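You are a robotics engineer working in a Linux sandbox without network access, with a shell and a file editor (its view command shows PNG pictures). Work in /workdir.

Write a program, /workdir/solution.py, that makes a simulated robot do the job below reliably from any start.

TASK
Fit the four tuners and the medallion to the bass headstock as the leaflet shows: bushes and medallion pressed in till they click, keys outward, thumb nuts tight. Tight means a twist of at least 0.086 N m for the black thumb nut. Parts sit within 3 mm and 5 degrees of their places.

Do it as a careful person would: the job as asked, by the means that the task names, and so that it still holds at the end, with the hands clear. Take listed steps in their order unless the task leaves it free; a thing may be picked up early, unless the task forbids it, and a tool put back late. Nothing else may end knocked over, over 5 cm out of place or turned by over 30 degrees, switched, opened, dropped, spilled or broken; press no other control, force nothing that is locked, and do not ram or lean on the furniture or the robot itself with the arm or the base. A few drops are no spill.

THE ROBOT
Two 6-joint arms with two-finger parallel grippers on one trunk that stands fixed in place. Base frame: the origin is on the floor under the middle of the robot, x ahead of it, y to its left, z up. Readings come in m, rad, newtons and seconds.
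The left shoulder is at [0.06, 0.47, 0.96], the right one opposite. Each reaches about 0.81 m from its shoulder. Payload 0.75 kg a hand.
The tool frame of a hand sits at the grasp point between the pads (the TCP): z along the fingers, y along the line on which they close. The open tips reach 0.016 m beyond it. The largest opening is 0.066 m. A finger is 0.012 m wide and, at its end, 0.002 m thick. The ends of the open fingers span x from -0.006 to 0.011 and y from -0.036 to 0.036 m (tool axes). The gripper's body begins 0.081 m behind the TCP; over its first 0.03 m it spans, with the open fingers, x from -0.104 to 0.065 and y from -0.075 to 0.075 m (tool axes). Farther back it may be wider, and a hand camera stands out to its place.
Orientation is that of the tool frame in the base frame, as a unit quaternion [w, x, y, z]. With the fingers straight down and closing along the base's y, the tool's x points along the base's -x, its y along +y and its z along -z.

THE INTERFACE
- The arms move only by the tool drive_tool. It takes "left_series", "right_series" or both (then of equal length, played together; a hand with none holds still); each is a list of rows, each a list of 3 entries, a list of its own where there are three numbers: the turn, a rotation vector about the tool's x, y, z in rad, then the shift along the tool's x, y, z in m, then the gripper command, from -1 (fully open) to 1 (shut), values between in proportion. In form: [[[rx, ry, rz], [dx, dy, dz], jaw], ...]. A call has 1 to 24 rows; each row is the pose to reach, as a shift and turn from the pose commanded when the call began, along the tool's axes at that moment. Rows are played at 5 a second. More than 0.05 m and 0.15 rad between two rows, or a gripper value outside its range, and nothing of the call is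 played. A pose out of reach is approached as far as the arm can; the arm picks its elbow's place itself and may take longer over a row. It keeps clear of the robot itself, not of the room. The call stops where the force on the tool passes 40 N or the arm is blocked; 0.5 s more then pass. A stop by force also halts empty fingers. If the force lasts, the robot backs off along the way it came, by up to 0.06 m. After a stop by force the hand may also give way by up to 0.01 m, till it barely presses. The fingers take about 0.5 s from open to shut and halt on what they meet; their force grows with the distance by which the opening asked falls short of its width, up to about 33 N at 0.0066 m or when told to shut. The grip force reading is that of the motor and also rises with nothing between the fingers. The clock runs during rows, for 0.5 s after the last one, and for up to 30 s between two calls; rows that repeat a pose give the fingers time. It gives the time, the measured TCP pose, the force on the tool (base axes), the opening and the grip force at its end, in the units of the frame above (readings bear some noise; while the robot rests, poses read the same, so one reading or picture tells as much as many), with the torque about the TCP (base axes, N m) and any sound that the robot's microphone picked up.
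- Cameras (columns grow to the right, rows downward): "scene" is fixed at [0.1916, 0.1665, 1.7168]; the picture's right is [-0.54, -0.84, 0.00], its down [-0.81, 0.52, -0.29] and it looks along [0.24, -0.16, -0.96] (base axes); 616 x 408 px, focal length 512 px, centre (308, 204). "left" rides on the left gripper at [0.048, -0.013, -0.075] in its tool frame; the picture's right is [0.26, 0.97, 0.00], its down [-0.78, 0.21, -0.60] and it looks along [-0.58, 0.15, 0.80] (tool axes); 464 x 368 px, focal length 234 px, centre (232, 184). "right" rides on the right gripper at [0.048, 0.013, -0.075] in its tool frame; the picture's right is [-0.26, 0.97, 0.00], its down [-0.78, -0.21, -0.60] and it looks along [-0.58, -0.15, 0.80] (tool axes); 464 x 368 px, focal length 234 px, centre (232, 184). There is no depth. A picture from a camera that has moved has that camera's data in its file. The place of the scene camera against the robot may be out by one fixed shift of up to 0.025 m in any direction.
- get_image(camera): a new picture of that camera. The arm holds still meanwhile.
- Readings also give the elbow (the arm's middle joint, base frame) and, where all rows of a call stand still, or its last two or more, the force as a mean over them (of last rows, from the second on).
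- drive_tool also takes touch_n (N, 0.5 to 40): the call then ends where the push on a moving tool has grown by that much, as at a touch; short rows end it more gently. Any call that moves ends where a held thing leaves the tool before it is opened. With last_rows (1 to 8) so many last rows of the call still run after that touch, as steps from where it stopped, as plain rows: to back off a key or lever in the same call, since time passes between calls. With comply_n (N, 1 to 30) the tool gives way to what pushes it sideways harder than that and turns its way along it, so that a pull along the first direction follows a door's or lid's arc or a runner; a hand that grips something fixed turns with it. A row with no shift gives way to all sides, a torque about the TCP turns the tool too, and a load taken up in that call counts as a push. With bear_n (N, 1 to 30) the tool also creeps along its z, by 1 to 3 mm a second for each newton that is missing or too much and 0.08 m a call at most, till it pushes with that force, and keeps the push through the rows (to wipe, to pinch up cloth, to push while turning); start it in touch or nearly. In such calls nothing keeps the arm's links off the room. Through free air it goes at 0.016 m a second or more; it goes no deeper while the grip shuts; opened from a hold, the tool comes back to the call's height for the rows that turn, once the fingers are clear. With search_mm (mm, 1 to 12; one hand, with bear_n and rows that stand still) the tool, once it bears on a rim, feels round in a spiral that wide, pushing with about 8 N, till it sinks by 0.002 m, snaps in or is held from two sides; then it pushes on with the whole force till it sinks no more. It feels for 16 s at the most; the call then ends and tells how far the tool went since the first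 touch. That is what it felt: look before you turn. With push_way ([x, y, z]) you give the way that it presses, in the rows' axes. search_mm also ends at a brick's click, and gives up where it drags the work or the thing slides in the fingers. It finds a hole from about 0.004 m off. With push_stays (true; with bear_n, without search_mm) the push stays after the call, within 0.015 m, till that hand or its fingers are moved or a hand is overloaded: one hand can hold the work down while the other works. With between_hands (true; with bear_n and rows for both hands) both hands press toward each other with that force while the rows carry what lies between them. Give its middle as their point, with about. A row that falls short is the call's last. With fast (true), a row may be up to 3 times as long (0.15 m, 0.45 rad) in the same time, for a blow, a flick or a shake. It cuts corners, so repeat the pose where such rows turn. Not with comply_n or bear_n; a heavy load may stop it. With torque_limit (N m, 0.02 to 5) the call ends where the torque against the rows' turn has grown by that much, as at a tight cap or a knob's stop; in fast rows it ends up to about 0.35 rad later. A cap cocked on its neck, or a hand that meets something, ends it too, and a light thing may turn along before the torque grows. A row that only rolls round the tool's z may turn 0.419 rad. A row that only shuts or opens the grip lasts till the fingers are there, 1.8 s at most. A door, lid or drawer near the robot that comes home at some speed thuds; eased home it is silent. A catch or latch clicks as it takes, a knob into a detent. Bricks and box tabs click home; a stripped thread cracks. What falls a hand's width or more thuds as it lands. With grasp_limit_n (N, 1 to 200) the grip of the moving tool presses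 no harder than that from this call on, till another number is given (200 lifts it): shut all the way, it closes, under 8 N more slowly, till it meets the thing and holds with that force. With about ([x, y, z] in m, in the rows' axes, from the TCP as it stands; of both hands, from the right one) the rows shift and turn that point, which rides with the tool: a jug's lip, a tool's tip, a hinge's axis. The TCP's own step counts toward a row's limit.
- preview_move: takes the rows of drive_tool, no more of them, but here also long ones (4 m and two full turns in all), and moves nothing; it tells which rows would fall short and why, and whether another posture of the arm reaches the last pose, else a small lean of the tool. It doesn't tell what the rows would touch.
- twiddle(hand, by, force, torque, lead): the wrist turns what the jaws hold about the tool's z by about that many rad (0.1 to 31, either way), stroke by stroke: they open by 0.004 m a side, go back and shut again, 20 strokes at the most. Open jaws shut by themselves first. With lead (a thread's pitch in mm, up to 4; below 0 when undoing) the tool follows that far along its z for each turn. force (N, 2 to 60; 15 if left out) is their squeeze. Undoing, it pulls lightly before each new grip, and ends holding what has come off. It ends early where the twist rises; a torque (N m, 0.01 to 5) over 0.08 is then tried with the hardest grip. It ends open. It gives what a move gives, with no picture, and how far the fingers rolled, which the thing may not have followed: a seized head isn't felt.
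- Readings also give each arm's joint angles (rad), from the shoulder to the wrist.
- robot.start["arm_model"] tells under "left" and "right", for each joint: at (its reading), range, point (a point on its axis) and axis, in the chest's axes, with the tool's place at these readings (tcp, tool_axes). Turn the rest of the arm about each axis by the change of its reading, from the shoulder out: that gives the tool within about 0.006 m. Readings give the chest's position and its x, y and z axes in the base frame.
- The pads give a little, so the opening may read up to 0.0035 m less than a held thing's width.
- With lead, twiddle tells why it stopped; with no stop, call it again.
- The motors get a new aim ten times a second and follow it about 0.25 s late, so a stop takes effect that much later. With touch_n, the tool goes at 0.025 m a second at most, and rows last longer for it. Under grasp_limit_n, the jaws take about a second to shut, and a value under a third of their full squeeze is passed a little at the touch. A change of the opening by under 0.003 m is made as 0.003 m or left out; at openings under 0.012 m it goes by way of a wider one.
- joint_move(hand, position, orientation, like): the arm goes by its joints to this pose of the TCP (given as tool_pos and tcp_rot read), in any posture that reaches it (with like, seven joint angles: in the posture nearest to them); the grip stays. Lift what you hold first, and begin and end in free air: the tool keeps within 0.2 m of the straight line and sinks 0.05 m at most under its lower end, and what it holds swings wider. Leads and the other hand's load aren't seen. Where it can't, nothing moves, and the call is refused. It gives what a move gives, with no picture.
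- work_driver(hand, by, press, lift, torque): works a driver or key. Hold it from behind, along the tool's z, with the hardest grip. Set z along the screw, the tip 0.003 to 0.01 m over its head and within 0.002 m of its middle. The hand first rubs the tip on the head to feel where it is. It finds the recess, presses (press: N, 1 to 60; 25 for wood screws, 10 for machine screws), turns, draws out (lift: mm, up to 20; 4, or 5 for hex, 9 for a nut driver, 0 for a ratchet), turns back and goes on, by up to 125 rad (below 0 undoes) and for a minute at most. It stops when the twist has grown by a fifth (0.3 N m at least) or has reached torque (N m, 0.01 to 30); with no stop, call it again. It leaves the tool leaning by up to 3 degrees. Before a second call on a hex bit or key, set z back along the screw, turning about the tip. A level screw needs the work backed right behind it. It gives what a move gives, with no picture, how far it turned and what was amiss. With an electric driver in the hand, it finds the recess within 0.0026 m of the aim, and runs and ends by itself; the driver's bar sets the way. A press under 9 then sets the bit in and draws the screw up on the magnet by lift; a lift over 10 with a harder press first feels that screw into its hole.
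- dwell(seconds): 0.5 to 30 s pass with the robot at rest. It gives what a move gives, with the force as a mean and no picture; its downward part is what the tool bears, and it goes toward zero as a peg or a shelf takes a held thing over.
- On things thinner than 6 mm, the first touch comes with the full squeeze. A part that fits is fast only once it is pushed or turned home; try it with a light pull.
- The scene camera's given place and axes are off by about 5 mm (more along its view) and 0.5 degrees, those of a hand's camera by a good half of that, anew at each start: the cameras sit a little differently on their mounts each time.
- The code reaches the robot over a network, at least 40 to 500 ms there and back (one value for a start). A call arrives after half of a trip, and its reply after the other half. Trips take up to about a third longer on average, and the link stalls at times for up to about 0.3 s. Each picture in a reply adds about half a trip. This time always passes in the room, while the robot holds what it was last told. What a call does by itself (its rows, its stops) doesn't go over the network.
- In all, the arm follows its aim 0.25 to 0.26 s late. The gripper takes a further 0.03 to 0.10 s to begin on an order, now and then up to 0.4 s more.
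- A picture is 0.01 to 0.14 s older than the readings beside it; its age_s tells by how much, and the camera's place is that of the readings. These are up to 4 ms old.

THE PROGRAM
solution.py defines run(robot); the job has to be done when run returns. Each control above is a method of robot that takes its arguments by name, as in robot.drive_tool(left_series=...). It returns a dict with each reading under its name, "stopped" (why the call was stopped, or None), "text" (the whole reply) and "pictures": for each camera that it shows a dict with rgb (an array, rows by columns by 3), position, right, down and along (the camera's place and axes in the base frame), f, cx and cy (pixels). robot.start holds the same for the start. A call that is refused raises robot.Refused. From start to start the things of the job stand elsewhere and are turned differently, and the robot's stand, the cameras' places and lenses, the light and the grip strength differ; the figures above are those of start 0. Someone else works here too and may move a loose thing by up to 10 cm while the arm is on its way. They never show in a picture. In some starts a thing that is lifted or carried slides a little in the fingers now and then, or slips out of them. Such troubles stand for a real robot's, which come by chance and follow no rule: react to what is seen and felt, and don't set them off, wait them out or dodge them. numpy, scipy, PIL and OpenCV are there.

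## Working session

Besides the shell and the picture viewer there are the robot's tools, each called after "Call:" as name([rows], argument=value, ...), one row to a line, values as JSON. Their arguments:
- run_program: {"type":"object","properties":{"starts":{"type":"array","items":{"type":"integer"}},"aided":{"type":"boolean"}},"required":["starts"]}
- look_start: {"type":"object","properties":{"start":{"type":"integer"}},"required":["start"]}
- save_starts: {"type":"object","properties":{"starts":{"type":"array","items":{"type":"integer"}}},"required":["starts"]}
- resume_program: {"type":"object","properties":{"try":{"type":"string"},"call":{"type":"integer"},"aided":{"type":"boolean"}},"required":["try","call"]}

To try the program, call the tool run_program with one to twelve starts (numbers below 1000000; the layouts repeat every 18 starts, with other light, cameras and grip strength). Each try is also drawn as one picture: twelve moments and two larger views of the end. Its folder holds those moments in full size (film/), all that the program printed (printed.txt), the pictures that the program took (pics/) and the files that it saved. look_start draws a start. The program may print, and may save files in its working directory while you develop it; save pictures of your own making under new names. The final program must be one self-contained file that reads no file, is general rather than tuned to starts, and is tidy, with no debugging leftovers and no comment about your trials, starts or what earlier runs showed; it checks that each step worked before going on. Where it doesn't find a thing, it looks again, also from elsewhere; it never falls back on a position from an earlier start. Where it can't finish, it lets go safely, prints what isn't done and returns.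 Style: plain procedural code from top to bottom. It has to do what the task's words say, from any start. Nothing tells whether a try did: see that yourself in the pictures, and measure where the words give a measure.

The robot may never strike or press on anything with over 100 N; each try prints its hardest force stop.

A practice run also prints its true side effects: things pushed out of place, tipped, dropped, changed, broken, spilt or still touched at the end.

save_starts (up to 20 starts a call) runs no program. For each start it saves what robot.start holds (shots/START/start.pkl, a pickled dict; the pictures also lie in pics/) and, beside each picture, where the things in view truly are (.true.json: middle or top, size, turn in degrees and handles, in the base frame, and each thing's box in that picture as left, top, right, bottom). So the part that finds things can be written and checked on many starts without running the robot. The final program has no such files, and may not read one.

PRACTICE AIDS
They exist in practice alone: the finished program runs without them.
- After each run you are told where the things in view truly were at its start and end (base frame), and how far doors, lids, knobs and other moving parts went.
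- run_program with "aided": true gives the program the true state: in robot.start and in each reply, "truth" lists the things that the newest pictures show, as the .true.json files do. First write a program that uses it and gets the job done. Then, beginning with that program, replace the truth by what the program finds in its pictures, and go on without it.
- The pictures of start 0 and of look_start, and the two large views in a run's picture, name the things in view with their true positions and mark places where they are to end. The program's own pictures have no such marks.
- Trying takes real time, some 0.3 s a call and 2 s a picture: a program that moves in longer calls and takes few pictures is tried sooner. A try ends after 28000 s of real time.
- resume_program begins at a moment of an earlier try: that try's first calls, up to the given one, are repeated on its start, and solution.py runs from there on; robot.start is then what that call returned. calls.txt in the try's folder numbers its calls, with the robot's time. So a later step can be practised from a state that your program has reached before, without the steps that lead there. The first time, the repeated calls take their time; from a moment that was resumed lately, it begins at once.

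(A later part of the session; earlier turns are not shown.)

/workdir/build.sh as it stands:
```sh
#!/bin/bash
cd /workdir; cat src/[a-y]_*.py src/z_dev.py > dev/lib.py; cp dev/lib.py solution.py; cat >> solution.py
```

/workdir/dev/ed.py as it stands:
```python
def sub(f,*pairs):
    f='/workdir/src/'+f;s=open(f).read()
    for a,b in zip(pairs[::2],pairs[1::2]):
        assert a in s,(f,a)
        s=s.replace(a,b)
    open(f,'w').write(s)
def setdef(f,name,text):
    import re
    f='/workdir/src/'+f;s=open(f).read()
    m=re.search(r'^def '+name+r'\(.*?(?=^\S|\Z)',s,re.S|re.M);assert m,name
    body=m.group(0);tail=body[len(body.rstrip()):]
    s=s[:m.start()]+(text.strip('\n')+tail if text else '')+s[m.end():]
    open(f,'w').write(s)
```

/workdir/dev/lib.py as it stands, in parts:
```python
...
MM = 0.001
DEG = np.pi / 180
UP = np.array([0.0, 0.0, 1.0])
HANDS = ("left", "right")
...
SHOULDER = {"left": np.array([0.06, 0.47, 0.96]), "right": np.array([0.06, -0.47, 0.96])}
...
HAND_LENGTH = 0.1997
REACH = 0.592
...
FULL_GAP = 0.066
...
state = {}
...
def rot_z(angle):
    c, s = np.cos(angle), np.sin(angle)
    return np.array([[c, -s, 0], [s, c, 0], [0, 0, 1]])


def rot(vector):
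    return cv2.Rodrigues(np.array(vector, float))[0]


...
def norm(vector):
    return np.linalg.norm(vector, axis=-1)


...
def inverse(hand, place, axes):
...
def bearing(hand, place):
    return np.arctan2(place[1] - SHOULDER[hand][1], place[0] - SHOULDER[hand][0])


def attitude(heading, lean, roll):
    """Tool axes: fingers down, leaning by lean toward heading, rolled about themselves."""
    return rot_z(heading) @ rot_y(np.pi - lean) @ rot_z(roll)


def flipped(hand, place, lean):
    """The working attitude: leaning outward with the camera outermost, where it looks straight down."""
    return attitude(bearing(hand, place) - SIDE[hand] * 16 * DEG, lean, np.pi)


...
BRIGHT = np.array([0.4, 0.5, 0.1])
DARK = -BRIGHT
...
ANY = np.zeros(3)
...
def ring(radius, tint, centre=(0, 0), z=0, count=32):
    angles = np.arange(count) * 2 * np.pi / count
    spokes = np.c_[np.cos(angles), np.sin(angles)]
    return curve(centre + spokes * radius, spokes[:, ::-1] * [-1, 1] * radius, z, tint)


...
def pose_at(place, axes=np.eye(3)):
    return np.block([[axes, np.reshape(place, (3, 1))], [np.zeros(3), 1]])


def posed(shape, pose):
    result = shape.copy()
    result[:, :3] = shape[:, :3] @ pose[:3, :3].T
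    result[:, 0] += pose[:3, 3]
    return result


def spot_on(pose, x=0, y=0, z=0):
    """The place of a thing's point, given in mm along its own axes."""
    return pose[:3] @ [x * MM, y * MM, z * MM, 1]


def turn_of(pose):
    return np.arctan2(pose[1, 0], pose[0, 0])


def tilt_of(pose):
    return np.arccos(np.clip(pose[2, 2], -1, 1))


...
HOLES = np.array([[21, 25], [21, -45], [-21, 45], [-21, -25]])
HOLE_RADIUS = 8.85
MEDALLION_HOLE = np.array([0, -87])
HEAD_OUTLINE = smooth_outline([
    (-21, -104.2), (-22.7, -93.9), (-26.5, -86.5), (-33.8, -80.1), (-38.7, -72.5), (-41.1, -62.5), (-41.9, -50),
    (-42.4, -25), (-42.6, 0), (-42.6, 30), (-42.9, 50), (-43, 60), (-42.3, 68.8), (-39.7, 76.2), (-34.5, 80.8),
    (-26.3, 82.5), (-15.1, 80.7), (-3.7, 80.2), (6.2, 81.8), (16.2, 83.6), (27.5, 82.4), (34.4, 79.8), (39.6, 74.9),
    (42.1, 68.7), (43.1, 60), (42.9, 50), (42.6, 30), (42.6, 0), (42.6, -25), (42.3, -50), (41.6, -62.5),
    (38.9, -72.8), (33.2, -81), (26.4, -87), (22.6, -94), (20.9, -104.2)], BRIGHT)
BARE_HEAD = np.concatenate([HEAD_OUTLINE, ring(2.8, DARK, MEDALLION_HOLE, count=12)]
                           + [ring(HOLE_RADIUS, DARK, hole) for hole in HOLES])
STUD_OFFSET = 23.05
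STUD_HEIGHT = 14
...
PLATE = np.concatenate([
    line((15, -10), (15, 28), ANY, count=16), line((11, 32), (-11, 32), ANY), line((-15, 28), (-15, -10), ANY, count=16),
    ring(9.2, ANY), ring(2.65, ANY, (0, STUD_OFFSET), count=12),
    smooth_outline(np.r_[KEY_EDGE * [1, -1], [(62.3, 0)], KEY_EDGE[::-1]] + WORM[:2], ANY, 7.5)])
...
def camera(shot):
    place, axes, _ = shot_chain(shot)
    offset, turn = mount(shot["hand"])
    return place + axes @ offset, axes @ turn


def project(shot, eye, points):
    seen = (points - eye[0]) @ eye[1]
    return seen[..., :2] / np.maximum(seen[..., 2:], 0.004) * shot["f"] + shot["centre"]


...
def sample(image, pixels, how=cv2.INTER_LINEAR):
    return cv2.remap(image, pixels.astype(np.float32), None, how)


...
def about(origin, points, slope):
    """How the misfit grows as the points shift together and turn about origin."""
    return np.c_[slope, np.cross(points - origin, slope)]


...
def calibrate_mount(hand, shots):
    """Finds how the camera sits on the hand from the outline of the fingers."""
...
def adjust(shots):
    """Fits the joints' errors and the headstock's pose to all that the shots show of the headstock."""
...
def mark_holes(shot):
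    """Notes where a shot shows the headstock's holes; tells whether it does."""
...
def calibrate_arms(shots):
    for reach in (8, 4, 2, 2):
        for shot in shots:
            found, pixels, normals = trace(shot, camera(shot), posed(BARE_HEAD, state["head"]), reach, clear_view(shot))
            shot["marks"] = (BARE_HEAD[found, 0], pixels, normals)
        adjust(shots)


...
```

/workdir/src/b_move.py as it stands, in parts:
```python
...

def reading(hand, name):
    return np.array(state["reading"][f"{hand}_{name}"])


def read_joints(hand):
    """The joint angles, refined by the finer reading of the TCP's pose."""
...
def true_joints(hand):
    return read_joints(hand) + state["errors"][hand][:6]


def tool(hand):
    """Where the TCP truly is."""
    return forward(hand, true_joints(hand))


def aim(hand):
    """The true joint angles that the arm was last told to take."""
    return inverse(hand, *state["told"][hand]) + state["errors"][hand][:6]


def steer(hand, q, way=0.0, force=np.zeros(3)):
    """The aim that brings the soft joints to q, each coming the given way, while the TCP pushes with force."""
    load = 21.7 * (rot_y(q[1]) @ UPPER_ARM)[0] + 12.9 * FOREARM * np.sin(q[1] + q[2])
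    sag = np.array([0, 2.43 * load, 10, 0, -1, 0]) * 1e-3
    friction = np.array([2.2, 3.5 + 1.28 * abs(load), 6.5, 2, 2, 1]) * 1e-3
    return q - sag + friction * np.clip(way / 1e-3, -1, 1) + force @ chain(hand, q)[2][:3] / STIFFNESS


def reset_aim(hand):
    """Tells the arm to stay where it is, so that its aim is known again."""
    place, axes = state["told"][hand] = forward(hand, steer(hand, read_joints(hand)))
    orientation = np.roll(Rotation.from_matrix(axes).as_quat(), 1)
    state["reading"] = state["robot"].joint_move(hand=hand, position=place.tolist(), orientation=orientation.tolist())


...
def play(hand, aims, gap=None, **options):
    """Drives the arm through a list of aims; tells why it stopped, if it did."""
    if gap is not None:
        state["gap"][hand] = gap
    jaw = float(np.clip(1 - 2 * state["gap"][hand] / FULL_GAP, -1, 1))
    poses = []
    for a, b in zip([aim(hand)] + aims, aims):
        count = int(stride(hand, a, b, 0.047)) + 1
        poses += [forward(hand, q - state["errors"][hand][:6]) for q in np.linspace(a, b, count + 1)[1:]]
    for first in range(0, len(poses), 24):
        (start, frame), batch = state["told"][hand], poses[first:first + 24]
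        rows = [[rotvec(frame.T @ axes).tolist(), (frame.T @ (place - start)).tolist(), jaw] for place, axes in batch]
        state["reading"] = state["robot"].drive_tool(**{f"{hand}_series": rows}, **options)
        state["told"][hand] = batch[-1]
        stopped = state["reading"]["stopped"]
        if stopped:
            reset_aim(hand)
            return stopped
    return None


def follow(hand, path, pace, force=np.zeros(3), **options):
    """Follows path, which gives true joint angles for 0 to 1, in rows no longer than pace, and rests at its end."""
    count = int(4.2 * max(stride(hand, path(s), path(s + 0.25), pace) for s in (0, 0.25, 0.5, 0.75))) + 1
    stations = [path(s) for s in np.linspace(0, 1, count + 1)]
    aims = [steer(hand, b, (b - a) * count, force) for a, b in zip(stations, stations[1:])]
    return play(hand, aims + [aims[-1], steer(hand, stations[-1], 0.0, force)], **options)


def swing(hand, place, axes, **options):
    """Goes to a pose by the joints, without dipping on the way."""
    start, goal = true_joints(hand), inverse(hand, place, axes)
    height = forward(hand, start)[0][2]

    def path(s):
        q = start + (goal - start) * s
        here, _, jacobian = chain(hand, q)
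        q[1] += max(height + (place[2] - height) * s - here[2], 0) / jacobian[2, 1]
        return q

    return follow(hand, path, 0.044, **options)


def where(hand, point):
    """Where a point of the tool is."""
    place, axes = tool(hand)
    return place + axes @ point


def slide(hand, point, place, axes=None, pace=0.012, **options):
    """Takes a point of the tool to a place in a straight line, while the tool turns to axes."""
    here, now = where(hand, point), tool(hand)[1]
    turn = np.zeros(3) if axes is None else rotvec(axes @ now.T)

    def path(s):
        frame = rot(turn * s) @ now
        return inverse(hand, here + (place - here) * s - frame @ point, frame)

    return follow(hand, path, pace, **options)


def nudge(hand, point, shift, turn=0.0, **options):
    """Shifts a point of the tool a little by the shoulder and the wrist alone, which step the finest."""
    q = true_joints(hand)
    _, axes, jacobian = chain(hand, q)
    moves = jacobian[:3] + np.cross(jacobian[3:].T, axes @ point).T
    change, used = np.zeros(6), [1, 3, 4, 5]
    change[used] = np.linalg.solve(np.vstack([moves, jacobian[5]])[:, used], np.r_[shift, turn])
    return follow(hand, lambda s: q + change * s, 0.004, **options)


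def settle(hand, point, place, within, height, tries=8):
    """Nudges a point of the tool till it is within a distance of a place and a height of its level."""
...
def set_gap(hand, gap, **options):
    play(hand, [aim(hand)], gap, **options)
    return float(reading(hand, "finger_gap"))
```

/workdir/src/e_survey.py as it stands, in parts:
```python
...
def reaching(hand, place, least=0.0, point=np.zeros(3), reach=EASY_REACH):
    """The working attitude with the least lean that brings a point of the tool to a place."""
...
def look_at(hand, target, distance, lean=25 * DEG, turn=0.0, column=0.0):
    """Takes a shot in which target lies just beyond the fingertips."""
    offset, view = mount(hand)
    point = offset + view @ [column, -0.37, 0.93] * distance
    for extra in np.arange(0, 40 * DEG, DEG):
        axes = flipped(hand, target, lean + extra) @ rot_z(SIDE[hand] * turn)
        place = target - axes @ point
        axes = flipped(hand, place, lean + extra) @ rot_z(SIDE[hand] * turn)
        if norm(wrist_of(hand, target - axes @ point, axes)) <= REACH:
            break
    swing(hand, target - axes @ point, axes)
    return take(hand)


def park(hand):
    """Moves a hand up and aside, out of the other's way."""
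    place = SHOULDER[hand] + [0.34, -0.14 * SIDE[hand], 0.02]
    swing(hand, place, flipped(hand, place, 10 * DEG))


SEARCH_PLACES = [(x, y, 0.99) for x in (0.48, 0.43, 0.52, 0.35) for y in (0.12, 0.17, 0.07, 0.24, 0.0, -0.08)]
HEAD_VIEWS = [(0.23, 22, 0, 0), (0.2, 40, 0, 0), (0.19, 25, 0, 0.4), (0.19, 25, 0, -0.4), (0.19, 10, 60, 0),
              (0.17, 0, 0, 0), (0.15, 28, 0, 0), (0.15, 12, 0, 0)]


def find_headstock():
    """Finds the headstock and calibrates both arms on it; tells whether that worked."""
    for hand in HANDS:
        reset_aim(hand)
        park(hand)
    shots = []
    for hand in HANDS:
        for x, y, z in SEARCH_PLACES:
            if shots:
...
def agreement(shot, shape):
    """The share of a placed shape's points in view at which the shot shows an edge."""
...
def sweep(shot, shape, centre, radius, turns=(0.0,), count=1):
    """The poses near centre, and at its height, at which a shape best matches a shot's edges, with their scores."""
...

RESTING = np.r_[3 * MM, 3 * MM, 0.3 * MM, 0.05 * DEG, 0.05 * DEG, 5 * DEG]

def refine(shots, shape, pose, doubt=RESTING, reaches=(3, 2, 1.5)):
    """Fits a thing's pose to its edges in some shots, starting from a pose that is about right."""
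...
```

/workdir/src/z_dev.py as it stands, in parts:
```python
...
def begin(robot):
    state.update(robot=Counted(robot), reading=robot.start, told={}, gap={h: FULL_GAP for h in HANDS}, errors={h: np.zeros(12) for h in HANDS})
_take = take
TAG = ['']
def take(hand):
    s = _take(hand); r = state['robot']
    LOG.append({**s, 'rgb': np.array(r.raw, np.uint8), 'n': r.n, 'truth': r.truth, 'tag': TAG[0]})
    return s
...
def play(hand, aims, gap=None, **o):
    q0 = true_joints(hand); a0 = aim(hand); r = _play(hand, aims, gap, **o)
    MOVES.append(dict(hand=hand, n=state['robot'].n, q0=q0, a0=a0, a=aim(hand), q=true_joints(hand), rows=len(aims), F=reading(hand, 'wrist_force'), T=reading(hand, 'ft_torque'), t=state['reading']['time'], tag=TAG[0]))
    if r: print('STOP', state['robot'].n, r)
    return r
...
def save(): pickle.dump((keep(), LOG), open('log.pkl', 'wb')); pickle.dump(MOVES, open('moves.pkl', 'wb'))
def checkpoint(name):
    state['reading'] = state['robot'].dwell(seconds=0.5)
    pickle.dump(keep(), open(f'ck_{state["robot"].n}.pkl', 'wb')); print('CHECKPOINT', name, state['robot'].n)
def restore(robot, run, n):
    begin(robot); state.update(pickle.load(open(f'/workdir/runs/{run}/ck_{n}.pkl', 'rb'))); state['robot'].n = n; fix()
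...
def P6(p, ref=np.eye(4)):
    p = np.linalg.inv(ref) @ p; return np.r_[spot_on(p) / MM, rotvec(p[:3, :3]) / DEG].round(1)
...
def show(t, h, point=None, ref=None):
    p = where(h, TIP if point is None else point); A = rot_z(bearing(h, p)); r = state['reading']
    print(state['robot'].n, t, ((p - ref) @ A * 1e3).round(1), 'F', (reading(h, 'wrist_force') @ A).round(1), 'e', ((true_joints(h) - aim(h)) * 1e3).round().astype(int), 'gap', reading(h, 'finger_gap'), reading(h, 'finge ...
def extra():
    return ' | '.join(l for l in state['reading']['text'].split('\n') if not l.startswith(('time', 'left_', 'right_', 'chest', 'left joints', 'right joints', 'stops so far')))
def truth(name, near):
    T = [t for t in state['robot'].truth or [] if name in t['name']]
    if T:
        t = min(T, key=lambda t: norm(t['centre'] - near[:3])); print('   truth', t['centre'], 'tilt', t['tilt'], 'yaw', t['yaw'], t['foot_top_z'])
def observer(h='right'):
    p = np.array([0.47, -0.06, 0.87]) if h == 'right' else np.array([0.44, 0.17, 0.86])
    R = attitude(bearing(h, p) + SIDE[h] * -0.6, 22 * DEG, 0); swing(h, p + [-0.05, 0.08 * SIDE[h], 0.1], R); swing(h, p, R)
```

```bash
cd /workdir && python - <<'E'
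import sys; sys.path.insert(0,'dev')
from ed import *
sub('b_move.py','''        state["reading"] = state["robot"].drive_tool(**{f"{hand}_series": rows}, **options)
        state["told"][hand] = batch[-1]
        stopped = state["reading"]["stopped"]
        if stopped:
            reset_aim(hand)
            return stopped
    return None
''','''        note(state["robot"].drive_tool(**{f"{hand}_series": rows}, **options))
        state["told"][hand] = batch[-1]
        stopped = state["reading"]["stopped"]
        if stopped:
            reset_aim(hand)
            return stopped
    return None
''','''    state["reading"] = state["robot"].joint_move(hand=hand, position=place.tolist(), orientation=orientation.tolist())''',
'''    note(state["robot"].joint_move(hand=hand, position=place.tolist(), orientation=orientation.tolist()))''',
'''def reading(hand, name):''','''def note(reply):
    state["reading"] = reply
    state["clicks"] += any(sound in str(reply.get("heard")) for sound in ("snap", "click"))


def reading(hand, name):''',
'''    return play(hand, aims + [aims[-1], steer(hand, stations[-1], 0.0, force)], **options)''',
'''    stopped = play(hand, aims + [aims[-1], steer(hand, stations[-1], 0.0, force)], **options)
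    if stopped:
        raise RuntimeError(stopped)''',
'    return follow(hand, path, 0.044','    follow(hand, path, 0.044','    return follow(hand, path, pace','    follow(hand, path, pace','    return follow(hand, lambda','    follow(hand, lambda')
sub('e_survey.py','''    """Takes a shot in which target lies just beyond the fingertips."""
''','''    """Takes a shot in which target lies just beyond the fingertips."""
    call_in(hand)
''','''    swing(hand, place, flipped(hand, place, 10 * DEG))
''','''    swing(hand, place, flipped(hand, place, 10 * DEG))
    state["at work"] = None


def call_in(hand):
    """Makes room for a hand."""
    if state["at work"] not in (None, hand):
        park(state["at work"])
    state["at work"] = hand
''')
setdef('e_survey.py','find_headstock','''
def first_view(hand):
    """A shot that shows the headstock's holes, or None."""
    call_in(hand)
    for attempt, place in enumerate(SEARCH_PLACES):
        if "head" in state:
            shot = look_at(hand, spot_on(state["head"]), 0.24 - 0.02 * (attempt % 4), 27 * DEG, 0, 0.2 * np.sin(attempt))
        else:
            swing(hand, place, reaching(hand, place, 28 * DEG, reach=REACH))
            shot = take(hand)
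        calibrate_mount(hand, [shot])
        if mark_holes(shot):
            return shot
    return None


def find_headstock():
    """Finds the headstock and calibrates both arms on it."""
    shots = []
    for hand in HANDS:
        own = [first_view(hand)]
        if own[0] is None:
            raise RuntimeError("the headstock is not to be seen")
        shots += own
        for distance, lean, turn, column in HEAD_VIEWS:
            adjust(shots)
            own.append(look_at(hand, spot_on(state["head"]), distance, lean * DEG, turn * DEG, column))
            if mark_holes(own[-1]):
                shots.append(own[-1])
        set_gap(hand, 22 * MM)
        calibrate_mount(hand, own[::-1] + [take(hand)])
        set_gap(hand, FULL_GAP)
    adjust(shots)
    state["head"] = max(state["head"], state["head"] @ pose_at(np.zeros(3), rot_z(np.pi)),
                        key=lambda pose: sum(agreement(shot, posed(BARE_HEAD, pose)) for shot in shots))
    calibrate_arms(shots)
    dbg('CAL', P6(state["head"], pose_at([0.533, 0.063, 0.784])), np.array([np.median(abs(s['miss'])) for s in shots]), state['errors']['left'][:6] / DEG, state['errors']['right'][:6] / DEG)
''')
sub('e_survey.py','SEARCH_PLACES = [(x, y, 0.99) for x in (0.48, 0.43, 0.52, 0.35) for y in (0.12, 0.17, 0.07, 0.24, 0.0, -0.08)]','SEARCH_PLACES = np.array([(x, y, 0.99) for x in (0.48, 0.43, 0.52, 0.35) for y in (0.12, 0.17, 0.07, 0.24, 0.0, -0.08)])',
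'''    swing(hand, target - axes @ point, axes)
    return take(hand)''','''    swing(hand, target - axes @ point, axes, gap=FULL_GAP)
    return take(hand)''')
E
cat > src/f_skill.py <<'E'


# ---------------------------------------------------------------- finding the parts
# A round part's pose is that of the middle of its top. Heights are in mm over the headstock's face.

TOPS = {"bush": -20, "nut": -7.5, "post": 8, "medallion": -22.5, "plate": -42.2}
LENGTHS = {"bush": 13.7, "nut": 19, "post": 49, "medallion": 10.5}
SHAPES = {"bush": np.r_[ring(7.0, DARK), ring(8.3, BRIGHT)],
          "nut": np.r_[ring(2.65, DARK, count=20), ring(8.2, ANY)],
          "post": np.r_[ring(5.05, ANY, count=20), ring(10.9, BRIGHT, count=37)],
          "medallion": np.r_[ring(7.8, DARK), ring(9.4, BRIGHT)],
          "plate": PLATE}
STUDS = HOLES + np.sign(HOLES[:, :1]) * [0, STUD_OFFSET]
SEATS = {"bush": [(*hole, 2.9) for hole in HOLES[[2, 0, 3, 1]]],
         "plate": [(*hole, 1.8) for hole in HOLES],
         "nut": [(*stud, 22) for stud in STUDS[[0, 2, 1, 3]]],
         "post": [(*hole, 12) for hole in HOLES[[2, 0, 3, 1]]],
         "medallion": [(*MEDALLION_HOLE, 3)]}
ALL_TURNS = np.arange(0, 360, 3) * DEG
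BENCH_VIEWS = [(x, y) for y in range(-280, 300, 105) for x in (-170, -70, 30) if x < 0 or y > 100]
FIXED = np.r_[MM, MM, 0.2 * MM, 0.01 * DEG, 0.01 * DEG, 0.2 * DEG]
AFLOAT = np.r_[3 * MM, 3 * MM, 2 * MM, 0.05 * DEG, 0.05 * DEG, 5 * DEG]
HELD = np.r_[2 * MM, 2 * MM, 1 * MM, 2 * DEG, 2 * DEG, 3 * DEG]


def level(height):
    """The z of a height over the headstock's face."""
    return state["head"][2, 3] + height * MM


def has_colours(kind, shot, pose):
    """Whether the rings round a pose are coloured like the top of such a part."""
    points = np.array([posed(ring(radius, ANY), pose)[:, 0] for radius in (1.2, 5.5, 7.6, 10.5, 13)])
    colours = np.median(sample(shot["rgb"], project(shot, camera(shot), points)), 1) + 1
    core, face, rim, edge, ground = np.log(colours @ BRIGHT)
    blue = np.log(colours[:, 2] / colours[:, 0])
    enamelled = blue[1] > 0.2 and blue[1] > blue[0] + 0.2 and core > face
    return {"bush": rim > max(face, edge) + 0.05 and not enamelled,
            "nut": face > core + 0.35 and abs(blue[1]) < 0.35,
            "post": min(core, rim) > ground + 0.05,
            "medallion": enamelled,
            "plate": True}[kind]


def find_all(kind, shot, centre, radius):
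    """The loose parts of a kind that a shot shows round a place, each with how well it fits."""
    shape, finds = SHAPES[kind], []
    for pose, score in sweep(shot, shape, centre, radius, ALL_TURNS if kind == "plate" else (0.0,), 8):
        pose = refine([shot], shape, pose)
        fit = agreement(shot, posed(shape, pose))
        on_head = (abs(spot_on(np.linalg.inv(state["head"]) @ pose)[:2]) < [45 * MM, 95 * MM]).all()
        if fit > (0.68 if kind == "plate" else 0.58) and score > 0.45 and has_colours(kind, shot, pose) and not on_head:
            finds.append((fit + score, pose))
    return finds


def survey(wanted, start):
    """Looks the bench over, from a place outward, till it has seen the wanted number of each kind of part."""
    finds = {kind: [] for kind in wanted}
    for shift, distance in ((0, 0.22), (50, 0.2)):
        targets = [spot_on(state["head"], x + shift / 2, y + shift, -30) for x, y in BENCH_VIEWS]
        for target in sorted(targets, key=lambda target: (target[1] * start[1] < 0, norm(target - start))):
            shot = look_at(HANDS[int(target[1] < 0)], target, distance)
            for kind in wanted:
                finds[kind] += find_all(kind, shot, np.r_[camera(shot)[0][:2], level(TOPS[kind])], 0.7 * distance)
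                parts = state["loose"][kind] = []
                for _, pose in sorted(finds[kind], key=lambda find: -find[0]):
                    if all(norm(spot_on(pose) - spot_on(other)) > 0.015 for other in parts):
                        parts.append(pose)
            if all(len(state["loose"][kind]) >= count for kind, count in wanted.items()):
                for kind in wanted: dbg('SURVEY', kind, [P6(p, state["head"])[:2].round().tolist() for p in state["loose"][kind]])
                return


def lean_for(hand, place):
    return np.arccos(-reaching(hand, place, 18 * DEG, TIP)[2, 2])


def next_part(kind, seat):
    """Picks a loose part for a seat and takes a close look at it; gives the hand for it and its pose."""
    count = len(SEATS[kind]) - SEATS[kind].index(seat)
    start = spot_on(state["head"])
    for _ in range(5):
        if len(state["loose"][kind]) < count:
            survey({kind: count}, start)
        if not state["loose"][kind]:
            break
        state["loose"][kind].sort(key=lambda pose: norm(spot_on(pose) - SHOULDER["left"]))
        pose = state["loose"][kind].pop(0)
        start = spot_on(pose)
        hand = min(HANDS, key=lambda hand: max(lean_for(hand, start), lean_for(hand, spot_on(state["head"], *seat))))
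        shot = look_at(hand, spot_on(pose, 20), 0.17) if kind == "plate" else look_at(hand, start, 0.15)
        finds = find_all(kind, shot, start, 0.02)
        if finds:
            return hand, max(finds, key=lambda find: find[0])[1]
        dbg('GONE', kind, start)
    raise RuntimeError(f"no loose {kind} is to be seen")


# ---------------------------------------------------------------- handling

TIP = np.array([3.5, 0, 15.8]) * MM
HEEL = np.array([-0.5, 0, 15.8]) * MM
CRUISE = 34
GRIP_DEPTHS = {"bush": 4.5, "nut": 7, "post": 5, "medallion": 2.5}


def tool_pose(hand):
    return pose_at(*tool(hand))


def rise(hand, point=HEEL, pace=0.02):
    """Takes a point of the tool straight up, over all that stands about."""
    here = where(hand, point)
    if here[2] < level(CRUISE - 4):
        slide(hand, point, np.r_[here[:2], level(CRUISE)], pace=pace)


def travel(hand, point, place, axes, **options):
    """Takes a point of the tool to a place, up and over all that stands about."""
    change = inverse(hand, place - axes @ point, axes) - true_joints(hand)
    if norm((place - where(hand, point))[:2]) > 0.02 or abs(change).max() > 0.7:
        rise(hand, point)
        swing(hand, np.r_[place[:2], max(place[2], level(CRUISE))] - axes @ point, axes, **options)
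    slide(hand, point, place, axes, 0.016, **options)


def sight(shot, shape, pose, radius, turns=(0.0,), doubt=RESTING, least=0.5):
    """Finds a thing in a shot, near a pose; gives its pose or None."""
    finds = [refine([shot], shape, find, doubt)
             for find, _ in sweep(shot, shape, spot_on(pose), radius, turn_of(pose) + np.array(turns), 2)]
    scores = [agreement(shot, posed(shape, find)) for find in finds]
    dbg('sight', P6(finds[np.argmax(scores)], pose), round(max(scores), 2))
    return finds[np.argmax(scores)] if max(scores) > least else None


def feel_down(hand, point, place, depth, turn=lambda: 0.0, tries=36):
    """Pecks lightly round a place with a point of the tool till it sinks below it by depth."""
    offset, lowest, misses = np.zeros(3), -np.inf, 0
    for _ in range(tries):
        miss = place - where(hand, point)
        if miss[2] > depth:
            return True
        if miss[2] < lowest + 0.5 * MM and miss[2] > -1.5 * MM:
            misses += 1
            offset = rot_z(2.4 * misses)[:, 0] * 0.25 * MM * np.sqrt(max(misses - 3, 0))
        lowest = max(lowest, miss[2])
        nudge(hand, point, np.r_[(miss + offset)[:2], -2.5 * MM], turn())
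        show('peck', hand, point, place)
    return False


def check_hold(hand, shot, kind, held):
    """Measures how a thing sits in the fingers."""
    if shot["gap"] < 2 * MM:
        raise RuntimeError(f"the {kind} is not in the fingers")
    pose = refine([shot], SHAPES[kind], tool_pose(hand) @ held, HELD if kind == "plate" else RESTING, (8, 5, 3, 2, 1.5))
    dbg('hold', P6(pose, tool_pose(hand) @ held), round(agreement(shot, posed(SHAPES[kind], pose)), 2), 'tilt', round(tilt_of(pose) / DEG, 1), 'gap', shot['gap'], truth(kind, spot_on(pose)))
    return np.linalg.inv(tool_pose(hand)) @ pose


def fetch(kind, seat):
    """Takes a round part by its sides and draws it straight up; gives the hand and the part's pose in the tool frame."""
    hand, pose = next_part(kind, seat)
    lean = max(lean_for(hand, spot_on(pose)), lean_for(hand, spot_on(state["head"], *seat) + UP * 5 * MM))
    axes = flipped(hand, spot_on(pose), lean)
    dbg('FETCH', kind, hand, 'lean', round(lean / DEG))
    travel(hand, TIP, spot_on(pose, z=12), axes, gap=0.034)
    pose = sight(take(hand), SHAPES[kind], pose, 0.008, doubt=AFLOAT)
    if pose is None:
        raise RuntimeError(f"the {kind} has been moved")
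    goal = spot_on(pose, z=-GRIP_DEPTHS[kind])
    slide(hand, TIP, goal, axes, 0.008)
    settle(hand, TIP, goal, 0.6 * MM, 0.7 * MM)
    show('at', hand, TIP, goal)
    set_gap(hand, 0)
    held = check_hold(hand, take(hand), kind, np.linalg.inv(tool_pose(hand)) @ pose)
    rise(hand, spot_on(held, z=-LENGTHS[kind]), 0.008)
    show('held', hand, TIP, goal)
    return hand, held


def head_in(shot):
    """The headstock's pose as a shot shows it."""
    head = refine([shot], np.concatenate([HEAD_OUTLINE, *state["marks"].values()]), state["head"], FIXED)
    dbg('head', P6(head, state["head"]))
    return head


def insert(hand, kind, held, seat, rim, depth):
    """Lowers a held round part by depth past the rim of its seat, and lets go."""
    lean = np.arccos(-held[2, 2])
    place = spot_on(state["head"], *seat[:2], rim)
    for _ in range(3):
        travel(hand, spot_on(held, z=-LENGTHS[kind]), place + UP * 4 * MM, flipped(hand, place, lean))
        shot = take(hand)
        held, head = check_hold(hand, shot, kind, held), head_in(shot)
        place = spot_on(head, *seat[:2], rim)
        if feel_down(hand, spot_on(held, z=-LENGTHS[kind]), place, depth * MM):
            peek(hand, kind, place)
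            set_gap(hand, shot["gap"] + 8 * MM)
            peek(hand, kind, place)
            return head
    raise RuntimeError(f"the {kind} does not go in")


def press(hand, top, gap, forces):
    """Presses the fingertips on a part, harder and harder till it clicks."""
    clicks = state["clicks"]
    travel(hand, HEEL, top + UP * 6 * MM, flipped(hand, top, lean_for(hand, top)))
    set_gap(hand, gap)
    settle(hand, HEEL, top + UP * 0.7 * MM, 0.4 * MM, 0.7 * MM, 12)
    show('over', hand, HEEL, top)
    q = true_joints(hand)
    for force in forces:
        stopped = play(hand, [steer(hand, q, np.eye(6)[1], -UP * force)] * 4)
        show('press %d' % force, hand, HEEL, top)
        if stopped or state["clicks"] > clicks:
            break
    slide(hand, HEEL, top + UP * 8 * MM)
E
cat > src/g_bush.py <<'E'


# ---------------------------------------------------------------- the bushes and the medallion

def fit_bush(seat):
    clicks = state["clicks"]
    hand, held = fetch("bush", seat)
    head = insert(hand, "bush", held, seat, 0, 3)
    for _ in range(5):
        if state["clicks"] > clicks:
            return rise(hand)
        press(hand, spot_on(head, *seat) + UP * 2 * MM, 11.5 * MM, (1, 6, 12, 18, 22, 26))
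        peek(hand, "bush", spot_on(head, *seat))
    raise RuntimeError("the bush does not click")


def fit_medallion(seat):
    clicks = state["clicks"]
    hand, held = fetch("medallion", seat)
    head = insert(hand, "medallion", held, seat, 0, 3)
    for _ in range(5):
        if state["clicks"] > clicks:
            return rise(hand)
        press(hand, spot_on(head, *seat) + UP * 2 * MM, 0, (1, 6, 12, 18, 22, 26))
        peek(hand, "medallion", spot_on(head, *seat))
    raise RuntimeError("the medallion does not click")
E
cat > src/i_nut.py <<'E'


# ---------------------------------------------------------------- the thumb nuts

PAD = np.array([3.3, 0, 13]) * MM
ROLL_LIMIT = 2.75
ROLL_STIFFNESS = 8.0
PITCH = 0.8
TWIST = 0.19


def stroke(hand, **options):
    """Rolls the hand to the end of its range about the line from the wrist to the pads."""
    centre, axes = where(hand, PAD), tool(hand)[1]
    line_of_roll = (PAD + UP * HAND_LENGTH) / norm(PAD + UP * HAND_LENGTH)
    angle = ROLL_LIMIT - read_joints(hand)[5]
    frames = [axes @ rot(line_of_roll * part) for part in np.linspace(0, angle, int(abs(angle) / 0.135) + 2)[1:]]
    return play(hand, [steer(hand, inverse(hand, centre - frame @ PAD, frame)) for frame in frames], **options)


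def regrip(hand, place, roll, squeeze):
    """Opens the fingers, rolls the hand and shuts them again on the nut."""
    set_gap(hand, 0.034)
    play(hand, [np.r_[aim(hand)[:5], roll]])
    lean = np.arccos(-reaching(hand, place, 10 * DEG, PAD, 0.585)[2, 2])
    slide(hand, PAD, place, attitude(bearing(hand, place), lean, roll))
    settle(hand, PAD, place, 0.8 * MM, 1.2 * MM)
    if set_gap(hand, 0, grasp_limit_n=squeeze) < 12 * MM:
        raise RuntimeError("the nut is not on its stud")
    show('regrip lean %.0f' % (lean / DEG), hand, PAD, place)


def is_tight(hand):
    """Twists the gripped nut; tells whether it stands firm against that."""
    q = true_joints(hand)
    firm = 0
    for _ in range(10):
        q[5] = true_joints(hand)[5] + TWIST / ROLL_STIFFNESS * (1.5 if firm == 0 else 1.15)
        play(hand, [steer(hand, q)] * 2)
        twist = (q[5] - true_joints(hand)[5]) * ROLL_STIFFNESS
        dbg('twist %.2f %.2f %.3f' % (twist, -reading(hand, 'ft_torque') @ tool(hand)[1][:, 2], true_joints(hand)[5]))
        if twist < 0.07:
            return False
        firm += twist > 0.8 * TWIST
        if firm == 2:
            return True
    return False


def screw_down(hand, top):
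    """Turns a nut down to top, stroke by stroke, till it is tight."""
    turned = 0.0
    for _ in range(16):
        place = top - UP * min(1 + PITCH * turned / (2 * np.pi), 5.5) * MM
        regrip(hand, place, -ROLL_LIMIT, 18)
        stopped = stroke(hand, torque_limit=0.035)
        turned += true_joints(hand)[5] + ROLL_LIMIT
        show('turned %.1f' % turned, hand, PAD, place); peek(hand, 'nut', place)
        if stopped:
            regrip(hand, place, -0.1, 200)
            if is_tight(hand):
                set_gap(hand, 0.034)
                peek(hand, 'nut', place)
                return
    raise RuntimeError("the nut does not get tight")


def fit_nut(seat):
    hand, held = fetch("nut", seat)
    head = insert(hand, "nut", held, seat, STUD_HEIGHT, 4)
    if hand == "right":
        rise(hand)
        hand = "left"
        head = head_in(look_at(hand, spot_on(head, *seat), 0.14))
        travel(hand, PAD, spot_on(head, *seat), flipped(hand, spot_on(head, *seat), 20 * DEG), gap=0.034)
    screw_down(hand, spot_on(head, *seat))
    rise(hand)


# ---------------------------------------------------------------- the string posts

def fit_post(seat):
    hand, held = fetch("post", seat)
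    head = insert(hand, "post", held, seat, 3, 12)
    rise(hand)
E
python - <<'E'
import sys; sys.path.insert(0,'/workdir/dev')
from ed import *
sub('z_dev.py',"errors={h: np.zeros(12) for h in HANDS})","errors={h: np.zeros(12) for h in HANDS}, clicks=0, loose={k: [] for k in SEATS}, marks={tuple(h): ring(HOLE_RADIUS, DARK, h) for h in HOLES}); state['at work'] = None",
"if r: print('STOP', state['robot'].n, r)","if r: dbg('STOP', r)\n    if state['reading'].get('heard'): dbg('HEARD', state['reading']['heard'])",
"print('CHECKPOINT', name, state['robot'].n)","dbg('CHECKPOINT', name)",
"    print(state['robot'].n, t, ((p - ref) @ A * 1e3).round(1), 'F', (reading(h, 'wrist_force') @ A).round(1), 'e', ((true_joints(h) - aim(h)) * 1e3).round().astype(int), 'gap', reading(h, 'finger_gap'), reading(h, 'finger_force'), r['stopped'] or '', extra())",
"    dbg(t, ((p - ref) @ A * 1e3).round(1), 'F', (reading(h, 'wrist_force') @ A).round().astype(int), 'gap', reading(h, 'finger_gap'))")
setdef('z_dev.py','truth','''
def truth(name, near):
    T = [t for t in state['robot'].truth or [] if name in t['name']]
    if not T: return ''
    t = min(T, key=lambda t: norm(t['centre'] - near[:3])); return f"truth {t['centre']} tilt {t['tilt']} yaw {t['yaw']}"
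def peek(h, name, near):
    if state['robot'].truth is not None: take(h); dbg('peek', truth(name, near))
def dbg(*a):
    if 'robot' not in state: return print(*a)
    with open('dbg.txt', 'a') as f: print(state['robot'].n, '%.0fs' % state['reading']['time'], *a, file=f)
''')
E
cat > dev/x.py <<'E'
def run(robot):
    restore(robot,'024_start2',412)
    try:
        park('right');park('left')
        for s in SEATS['bush']: state['marks'][s[:2]]=posed(SHAPES['bush'],pose_at(np.array(s)*MM))
        survey({'nut':4,'post':4,'medallion':1},SHOULDER['right'])
        for kind,fit in(('nut',fit_nut),('post',fit_post),('medallion',fit_medallion)):
            for s in SEATS[kind]:
                checkpoint(kind);TAG[0]=kind
                fit(s)
                state['marks'][s[:2]]=posed(SHAPES[kind],pose_at(np.array(s)*MM))
    finally: save()
E
./build.sh < dev/x.py
```

```text
(no output)
```

Call:
resume_program(try="024_start2", call=412, aided=true)

```text
start 2: the program crashed; ended at 1152 s after 280 calls; force stops 0; side effects: bt nut1 is still touched; picture: runs/032_start2/film.png
truly, at the start (base frame, m): tuner plate middle [0.46, 0.117, 0.746], turned -120.0 degrees; geared string post middle [0.441, -0.069, 0.769], turned -90.0 degrees; tuner plate middle [0.453, 0.282, 0.746], turned -59.0 degrees; geared string post middle [0.441, -0.123, 0.769], turned -90.0 degrees; tuner plate middle [0.574, 0.203, 0.746], turned -89.0 degrees; geared string post middle [0.441, -0.177, 0.769], turned -90.0 degrees; tuner plate middle [0.614, 0.334, 0.746], turned -62.0 degrees; geared string post middle [0.441, -0.231, 0.769], turned -90.0 degrees; brass bush middle [0.361, 0.18, 0.757], turned -90.0 degrees; black thumb nut middle [0.361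, -0.07, 0.766], turned -90.0 degrees; brass bush middle [0.354, 0.115, 0.757], turned -93.0 degrees; black thumb nut middle [0.361, -0.12, 0.766], turned -90.0 degrees; brass bush middle [0.361, 0.08, 0.757], turned -90.0 degrees; black thumb nut middle [0.361, -0.17, 0.766], turned -90.0 degrees; brass bush middle [0.361, 0.03, 0.757], turned -90.0 degrees; black thumb nut middle [0.361, -0.22, 0.766], turned -90.0 degrees
truly, at the end (base frame, m): tuner plate middle [0.578, 0.017, 0.79], turned 90.0 degrees; geared string post middle [0.441, -0.069, 0.769], turned -90.0 degrees; tuner plate middle [0.578, 0.088, 0.79], turned 90.0 degrees; geared string post middle [0.441, -0.123, 0.769], turned -90.0 degrees; tuner plate middle [0.488, 0.038, 0.79], turned -89.0 degrees; geared string post middle [0.441, -0.177, 0.769], turned -90.0 degrees; tuner plate middle [0.488, 0.108, 0.79], turned -89.0 degrees; geared string post middle [0.441, -0.231, 0.769], turned -90.0 degrees; brass bush middle [0.512, 0.108, 0.78], turned -90.0 degrees; black thumb nut middle [0.554, 0.111, 0.796], turned -63.0 degrees; brass bush middle [0.554, 0.088, 0.78], turned -85.0 degrees; black thumb nut middle [0.513, 0.085, 0.802], turned -63.0 degrees; brass bush middle [0.512, 0.038, 0.78], turned -81.0 degrees; black thumb nut middle [0.361, -0.17, 0.766], turned -90.0 degrees; brass bush middle [0.554, 0.018, 0.781], turned -74.0 degrees; black thumb nut middle [0.361, -0.22, 0.766], turned -90.0 degrees
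Traceback (most recent call last):
  File "solution.py", line 1254, in run
    fit(s)
    ~~~^^^
  File "solution.py", line 1165, in fit_nut
    head = insert(hand, "nut", held, seat, STUD_HEIGHT, 4)
  File "solution.py", line 931, in insert
    raise RuntimeError(f"the {kind} does not go in")
RuntimeError: the nut does not go in
```

```bash
cd /workdir && awk '/peck/{n++; if(n>14 && n%9) next} !/peck/{n=0} {print}' runs/032_start2/dbg.txt | cut -c1-170
```

```text
422 678s SURVEY nut [[-171.0, -134.0], [-172.0, -283.0], [-171.0, -233.0], [-172.0, -184.0]]
422 678s SURVEY post [[-92.0, -294.0], [-92.0, -240.0], [-92.0, -186.0], [-92.0, -132.0]]
422 678s SURVEY medallion [[-171.0, -83.0]]
423 680s CHECKPOINT nut
426 686s FETCH nut left lean 18
429 690s sight [ 0.4 -0.6  0.1 -0.   0.  -0. ] 0.94
432 695s at [-0.1 -0.  -0.2] F [ 1  0 -2] gap 0.0338
434 696s hold [ 0.1  0.1  0.1  0.   0.  -0. ] 0.74 tilt 0.0 gap 0.0168 truth [0.361, -0.07, 0.767] tilt 0 yaw -90.0
435 699s held [-1.2 -0.2 60.7] F [-9  0 -1] gap 0.0168
438 704s hold [-0.2  0.1  0.3  0.   0.   0.1] 0.44 tilt 0.4 gap 0.0168 truth [0.555, 0.111, 0.812] tilt 0 yaw -65.0
438 704s head [ 0.3 -0.3  0.3 -0.  -0.  -0.1]
439 706s peck [-0.4  0.4  3.3] F [-5  0 -1] gap 0.0168
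440 707s peck [ 0.1 -0.1  3.2] F [2 0 1] gap 0.0168
441 708s peck [-0.  -0.1  1. ] F [ 3 -1  0] gap 0.0168
442 710s peck [ 0.6 -0.1  0.7] F [ 4  0 -1] gap 0.0168
443 711s peck [0.5 0.1 0.2] F [6 0 1] gap 0.0168
444 713s peck [-0.6 -0.  -3.7] F [ 1  0 -2] gap 0.0168
445 714s peck [ 0.   0.  -5.2] F [-6  0  0] gap 0.0168
446 714s peek truth [0.554, 0.111, 0.801] tilt 0 yaw -65.0
448 716s peek truth [0.554, 0.111, 0.801] tilt 0 yaw -65.0
453 724s regrip lean 10 [ 0.4 -0.  -0.6] F [ 8  0 -1] gap 0.017
455 728s STOP stopped in row 7 (left hand): the torque grew by the amount asked; the commanded pose is now the measured one
455 728s turned 0.6 [ 0.4 -0.4 -0.4] F [-1 -1 -3] gap 0.0174
456 728s peek truth [0.554, 0.111, 0.801] tilt 0 yaw -94.0
468 746s regrip lean 10 [0.8 0.3 1.1] F [1 1 0] gap 0.0166
469 748s twist 0.03 0.02 -0.072
474 756s regrip lean 10 [0.3 0.1 0. ] F [-2 -1  0] gap 0.017
476 760s STOP stopped in row 6 (left hand): the torque grew by the amount asked; the commanded pose is now the measured one
476 760s turned 1.2 [0.3 0.  0.5] F [0 0 0] gap 0.0174
477 760s peek truth [0.554, 0.111, 0.801] tilt 0 yaw -125.0
483 770s regrip lean 10 [-0.  -0.   0.4] F [-3  0  1] gap 0.0168
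484 771s twist 0.02 0.02 -0.066
489 779s regrip lean 10 [0.2 0.1 0.9] F [10  0  0] gap 0.017
491 793s turned 6.7 [-0.2  0.1  2.7] F [-10   0  -2] gap 0.0166
492 793s peek truth [0.554, 0.111, 0.8] tilt 0 yaw -85.0
497 804s regrip lean 10 [0.  0.4 1.2] F [ 0  0 -1] gap 0.0171
499 818s turned 12.2 [-0.3  0.   1.8] F [5 0 0] gap 0.0168
500 818s peek truth [0.554, 0.111, 0.8] tilt 0 yaw -49.0
506 830s regrip lean 10 [-0.3  0.4  1.3] F [-8  0 -1] gap 0.0171
508 844s turned 17.6 [-0.1 -0.1  2.8] F [-14   0  -6] gap 0.0166
509 844s peek truth [0.554, 0.111, 0.799] tilt 0 yaw -13.0
514 854s regrip lean 10 [-0.3  0.2  0.5] F [ 8 -1  0] gap 0.0171
516 867s turned 23.1 [0.1 0.3 2. ] F [-12  -1  -5] gap 0.0168
517 867s peek truth [0.554, 0.111, 0.798] tilt 0 yaw 22.0
529 888s regrip lean 10 [ 0.2 -0.1  0.6] F [5 0 0] gap 0.0173
531 901s turned 28.6 [-0.1  0.1  1.3] F [3 0 1] gap 0.0168
532 901s peek truth [0.554, 0.111, 0.798] tilt 0 yaw 59.0
538 913s regrip lean 10 [-0.   0.3 -0.5] F [-1 -1  0] gap 0.0173
540 926s turned 34.1 [-0.2 -0.   0.2] F [-2  0 -1] gap 0.0168
541 926s peek truth [0.554, 0.111, 0.797] tilt 0 yaw 95.0
545 934s regrip lean 10 [0.1 0.2 0.3] F [-6  0  0] gap 0.0173
547 943s STOP stopped in row 21 (left hand): the torque grew by the amount asked; the commanded pose is now the measured one
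547 943s turned 36.7 [0.3 0.1 1.4] F [ 1 -1 -2] gap 0.0166
548 943s peek truth [0.554, 0.111, 0.796] tilt 0 yaw -61.0
555 952s regrip lean 10 [0.2 0.3 0.1] F [-10   0   0] gap 0.0163
556 954s twist 0.14 0.17 -0.082
557 955s twist 0.21 0.21 -0.073
558 956s twist 0.18 0.21 -0.067
560 957s peek truth [0.554, 0.111, 0.796] tilt 0 yaw -63.0
562 961s CHECKPOINT nut
564 966s FETCH nut left lean 27
567 970s sight [ 0.4 -0.3  1.2 -0.   0.   0. ] 0.9
574 980s at [0.6 0.1 0. ] F [ 5  1 -2] gap 0.0339
576 982s hold [-0.3 -0.6  0.  -0.   0.   0. ] 0.83 tilt 0.0 gap 0.0166 truth [0.361, -0.121, 0.767] tilt 0 yaw -90.0
577 985s held [-0.5 -0.1 56.3] F [14  1 -1] gap 0.0166
580 989s hold [ 0.3 -0.1  1.3 -0.   0.  -0. ] 0.44 tilt 0.5 gap 0.0166 truth [0.51, 0.085, 0.811] tilt 1 yaw -67.0
580 989s head [ 0.1  0.4 -0.1  0.   0.   0. ]
581 991s peck [0.1 0.1 5.9] F [-3 -1 -1] gap 0.0166
582 993s peck [0.3 0.1 4.2] F [-6 -1 -1] gap 0.0166
583 994s peck [ 0.2 -0.1  1.4] F [ 1  0 -1] gap 0.0166
584 996s peck [-0.  0. -0.] F [-2 -1  0] gap 0.0166
585 997s peck [-0.3  0.5 -2. ] F [0 1 0] gap 0.0166
586 999s peck [ 0.4  0.5 -2.8] F [0 1 1] gap 0.0166
587 1000s peck [ 0.4  0.5 -2.8] F [-2 -1  1] gap 0.0166
588 1002s peck [ 0.4  0.5 -2.7] F [-2  1 -1] gap 0.0166
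589 1003s peck [ 0.5  0.6 -2.7] F [-2 -1  0] gap 0.0166
590 1004s peck [ 0.5  0.5 -2.8] F [-6 -1  1] gap 0.0166
591 1006s peck [ 0.5  0.5 -2.7] F [-6 -1  0] gap 0.0166
592 1007s peck [ 0.5  0.4 -2.8] F [-6 -1  1] gap 0.0166
593 1009s peck [ 0.4  0.4 -2.7] F [-5  0 -2] gap 0.0166
594 1010s peck [ 1.   0.3 -2.7] F [-1  0  0] gap 0.0166
598 1016s peck [ 0.2  0.5 -2.7] F [-5 -1  0] gap 0.0163
607 1029s peck [ 0.5  0.1 -2.8] F [-3  0 -1] gap 0.0163
616 1042s peck [ 1.   0.5 -2.8] F [-2  0  1] gap 0.0163
618 1044s hold [-0.1  0.4  0.7 -0.   0.  -0. ] 0.61 tilt 0.3 gap 0.0163 truth [0.512, 0.085, 0.808] tilt 1 yaw -59.0
618 1044s head [ 0.2  0.3 -0.3  0.   0.  -0. ]
619 1046s peck [ 0.1 -0.1  3.9] F [-5  0 -1] gap 0.0163
620 1047s peck [0.1 0.2 1.4] F [ 1 -1  0] gap 0.0163
621 1049s peck [ 0.   0.4 -1.9] F [ 2 -1 -4] gap 0.0163
622 1050s peck [ 0.4  0.3 -2. ] F [-1 -1  0] gap 0.0163
623 1051s peck [ 0.4  0.2 -1.8] F [-1  0  0] gap 0.0163
624 1053s peck [ 0.4  0.5 -2. ] F [-2  1  0] gap 0.0163
625 1054s peck [ 0.1  0.1 -1.9] F [-3  0 -1] gap 0.0163
626 1056s peck [ 0.3  0.2 -1.9] F [ 0 -1 -1] gap 0.0163
627 1057s peck [ 0.6  0.4 -1.9] F [-3  0  1] gap 0.0163
628 1059s peck [ 0.6  0.5 -1.6] F [-1 -1  0] gap 0.0163
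629 1060s peck [ 0.3  0.2 -1.9] F [-1  0  0] gap 0.0163
630 1062s peck [ 0.6  0.6 -2. ] F [-7  0  1] gap 0.0163
631 1063s peck [ 0.4  0.3 -2. ] F [-6 -1  0] gap 0.0163
632 1065s peck [ 0.7  0.5 -2.2] F [2 0 3] gap 0.0163
636 1071s peck [ 0.2  0.4 -2. ] F [-4  0  0] gap 0.0163
645 1084s peck [ 0.8  0.2 -1.8] F [-4 -1 -1] gap 0.0163
654 1098s peck [ 0.6  0.6 -1.8] F [3 0 0] gap 0.0163
656 1099s hold [ 0.2 -0.1  0.6 -0.   0.  -0. ] 0.73 tilt 0.3 gap 0.0163 truth [0.512, 0.085, 0.806] tilt 1 yaw -58.0
656 1099s head [ 0.5 -0.1  0.2 -0.   0.   0.1]
657 1101s peck [0.  0.4 1.7] F [-2  0  0] gap 0.0163
658 1102s peck [-0.2  0.9 -1.8] F [-3  0 -2] gap 0.0163
659 1104s peck [ 0.3  0.8 -1.9] F [-7 -1  1] gap 0.0163
660 1105s peck [ 0.1  0.8 -1.8] F [-6  0  0] gap 0.0163
661 1107s peck [-0.1  0.7 -1.8] F [-6  0  0] gap 0.0163
662 1108s peck [ 0.3  1.1 -1.8] F [5 0 2] gap 0.0163
663 1110s peck [ 0.2  1.  -1.7] F [0 0 0] gap 0.0163
664 1111s peck [-0.1  0.7 -1.6] F [ 3  0 -1] gap 0.0163
665 1113s peck [ 0.   0.8 -1.6] F [-2  0  0] gap 0.0163
666 1114s peck [ 0.1  1.1 -1.6] F [0 1 0] gap 0.0163
667 1116s peck [ 0.   0.8 -1.5] F [-1  1  0] gap 0.0163
668 1117s peck [-0.5  1.  -1.6] F [-3  0 -1] gap 0.0163
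669 1119s peck [ 0.5  0.7 -1.6] F [-6  0  2] gap 0.0163
670 1120s peck [ 0.2  0.8 -1.2] F [-6 -1  2] gap 0.0163
674 1126s peck [ 0.4  0.7 -1.5] F [2 0 1] gap 0.0163
683 1139s peck [ 0.1  0.9 -1.5] F [-5 -1  0] gap 0.0163
692 1152s peck [ 0.2  0.9 -1.3] F [-3  0 -1] gap 0.0163
```

```bash
cd /workdir && python - <<'E'
import sys; sys.path.insert(0,'dev')
from ed import *
sub('e_survey.py','RESTING = np.r_[3 * MM, 3 * MM, 0.3 * MM,','RESTING = np.r_[3 * MM, 3 * MM, 0.03 * MM,')
sub('f_skill.py','0.008, doubt=AFLOAT)','0.008)','FIXED = np.r_[MM, MM, 0.2 * MM','FIXED = np.r_[MM, MM, 0.1 * MM')
sub('i_nut.py','torque_limit=0.035','torque_limit=0.045','STUD_HEIGHT, 4)','STUD_HEIGHT, 3.5)')
E
cat > dev/x.py <<'E'
def run(robot):
    restore(robot,'032_start2',562)
    try:
        for kind,fit in(('nut',fit_nut),('post',fit_post),('medallion',fit_medallion)):
            for s in SEATS[kind][kind=='nut':]:
                checkpoint(kind);TAG[0]=kind
                fit(s)
                state['marks'][s[:2]]=posed(SHAPES[kind],pose_at(np.array(s)*MM))
    finally: save()
E
./build.sh < dev/x.py
cat > dev/d.sh <<'E'
#!/bin/bash
# d.sh RUN START [from-call] [to-call]
awk -v a=${3:-0} -v b=${4:-99999} '$1+0<a||$1+0>b{next} /peck/{n++; if(n>10 && n%6) {last=$0; next}; last=""} !/peck/{n=0; if(last) print last; last=""} {print}' /workdir/runs/$(printf %03d $1)_start$2/dbg.txt | cut -c1-${W:-150} | sed 's/  */ /g; s/\[ /[/g; s/; the commanded pose is now the measured one//'
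E
chmod +x dev/d.sh
```

```text
(no output)
```

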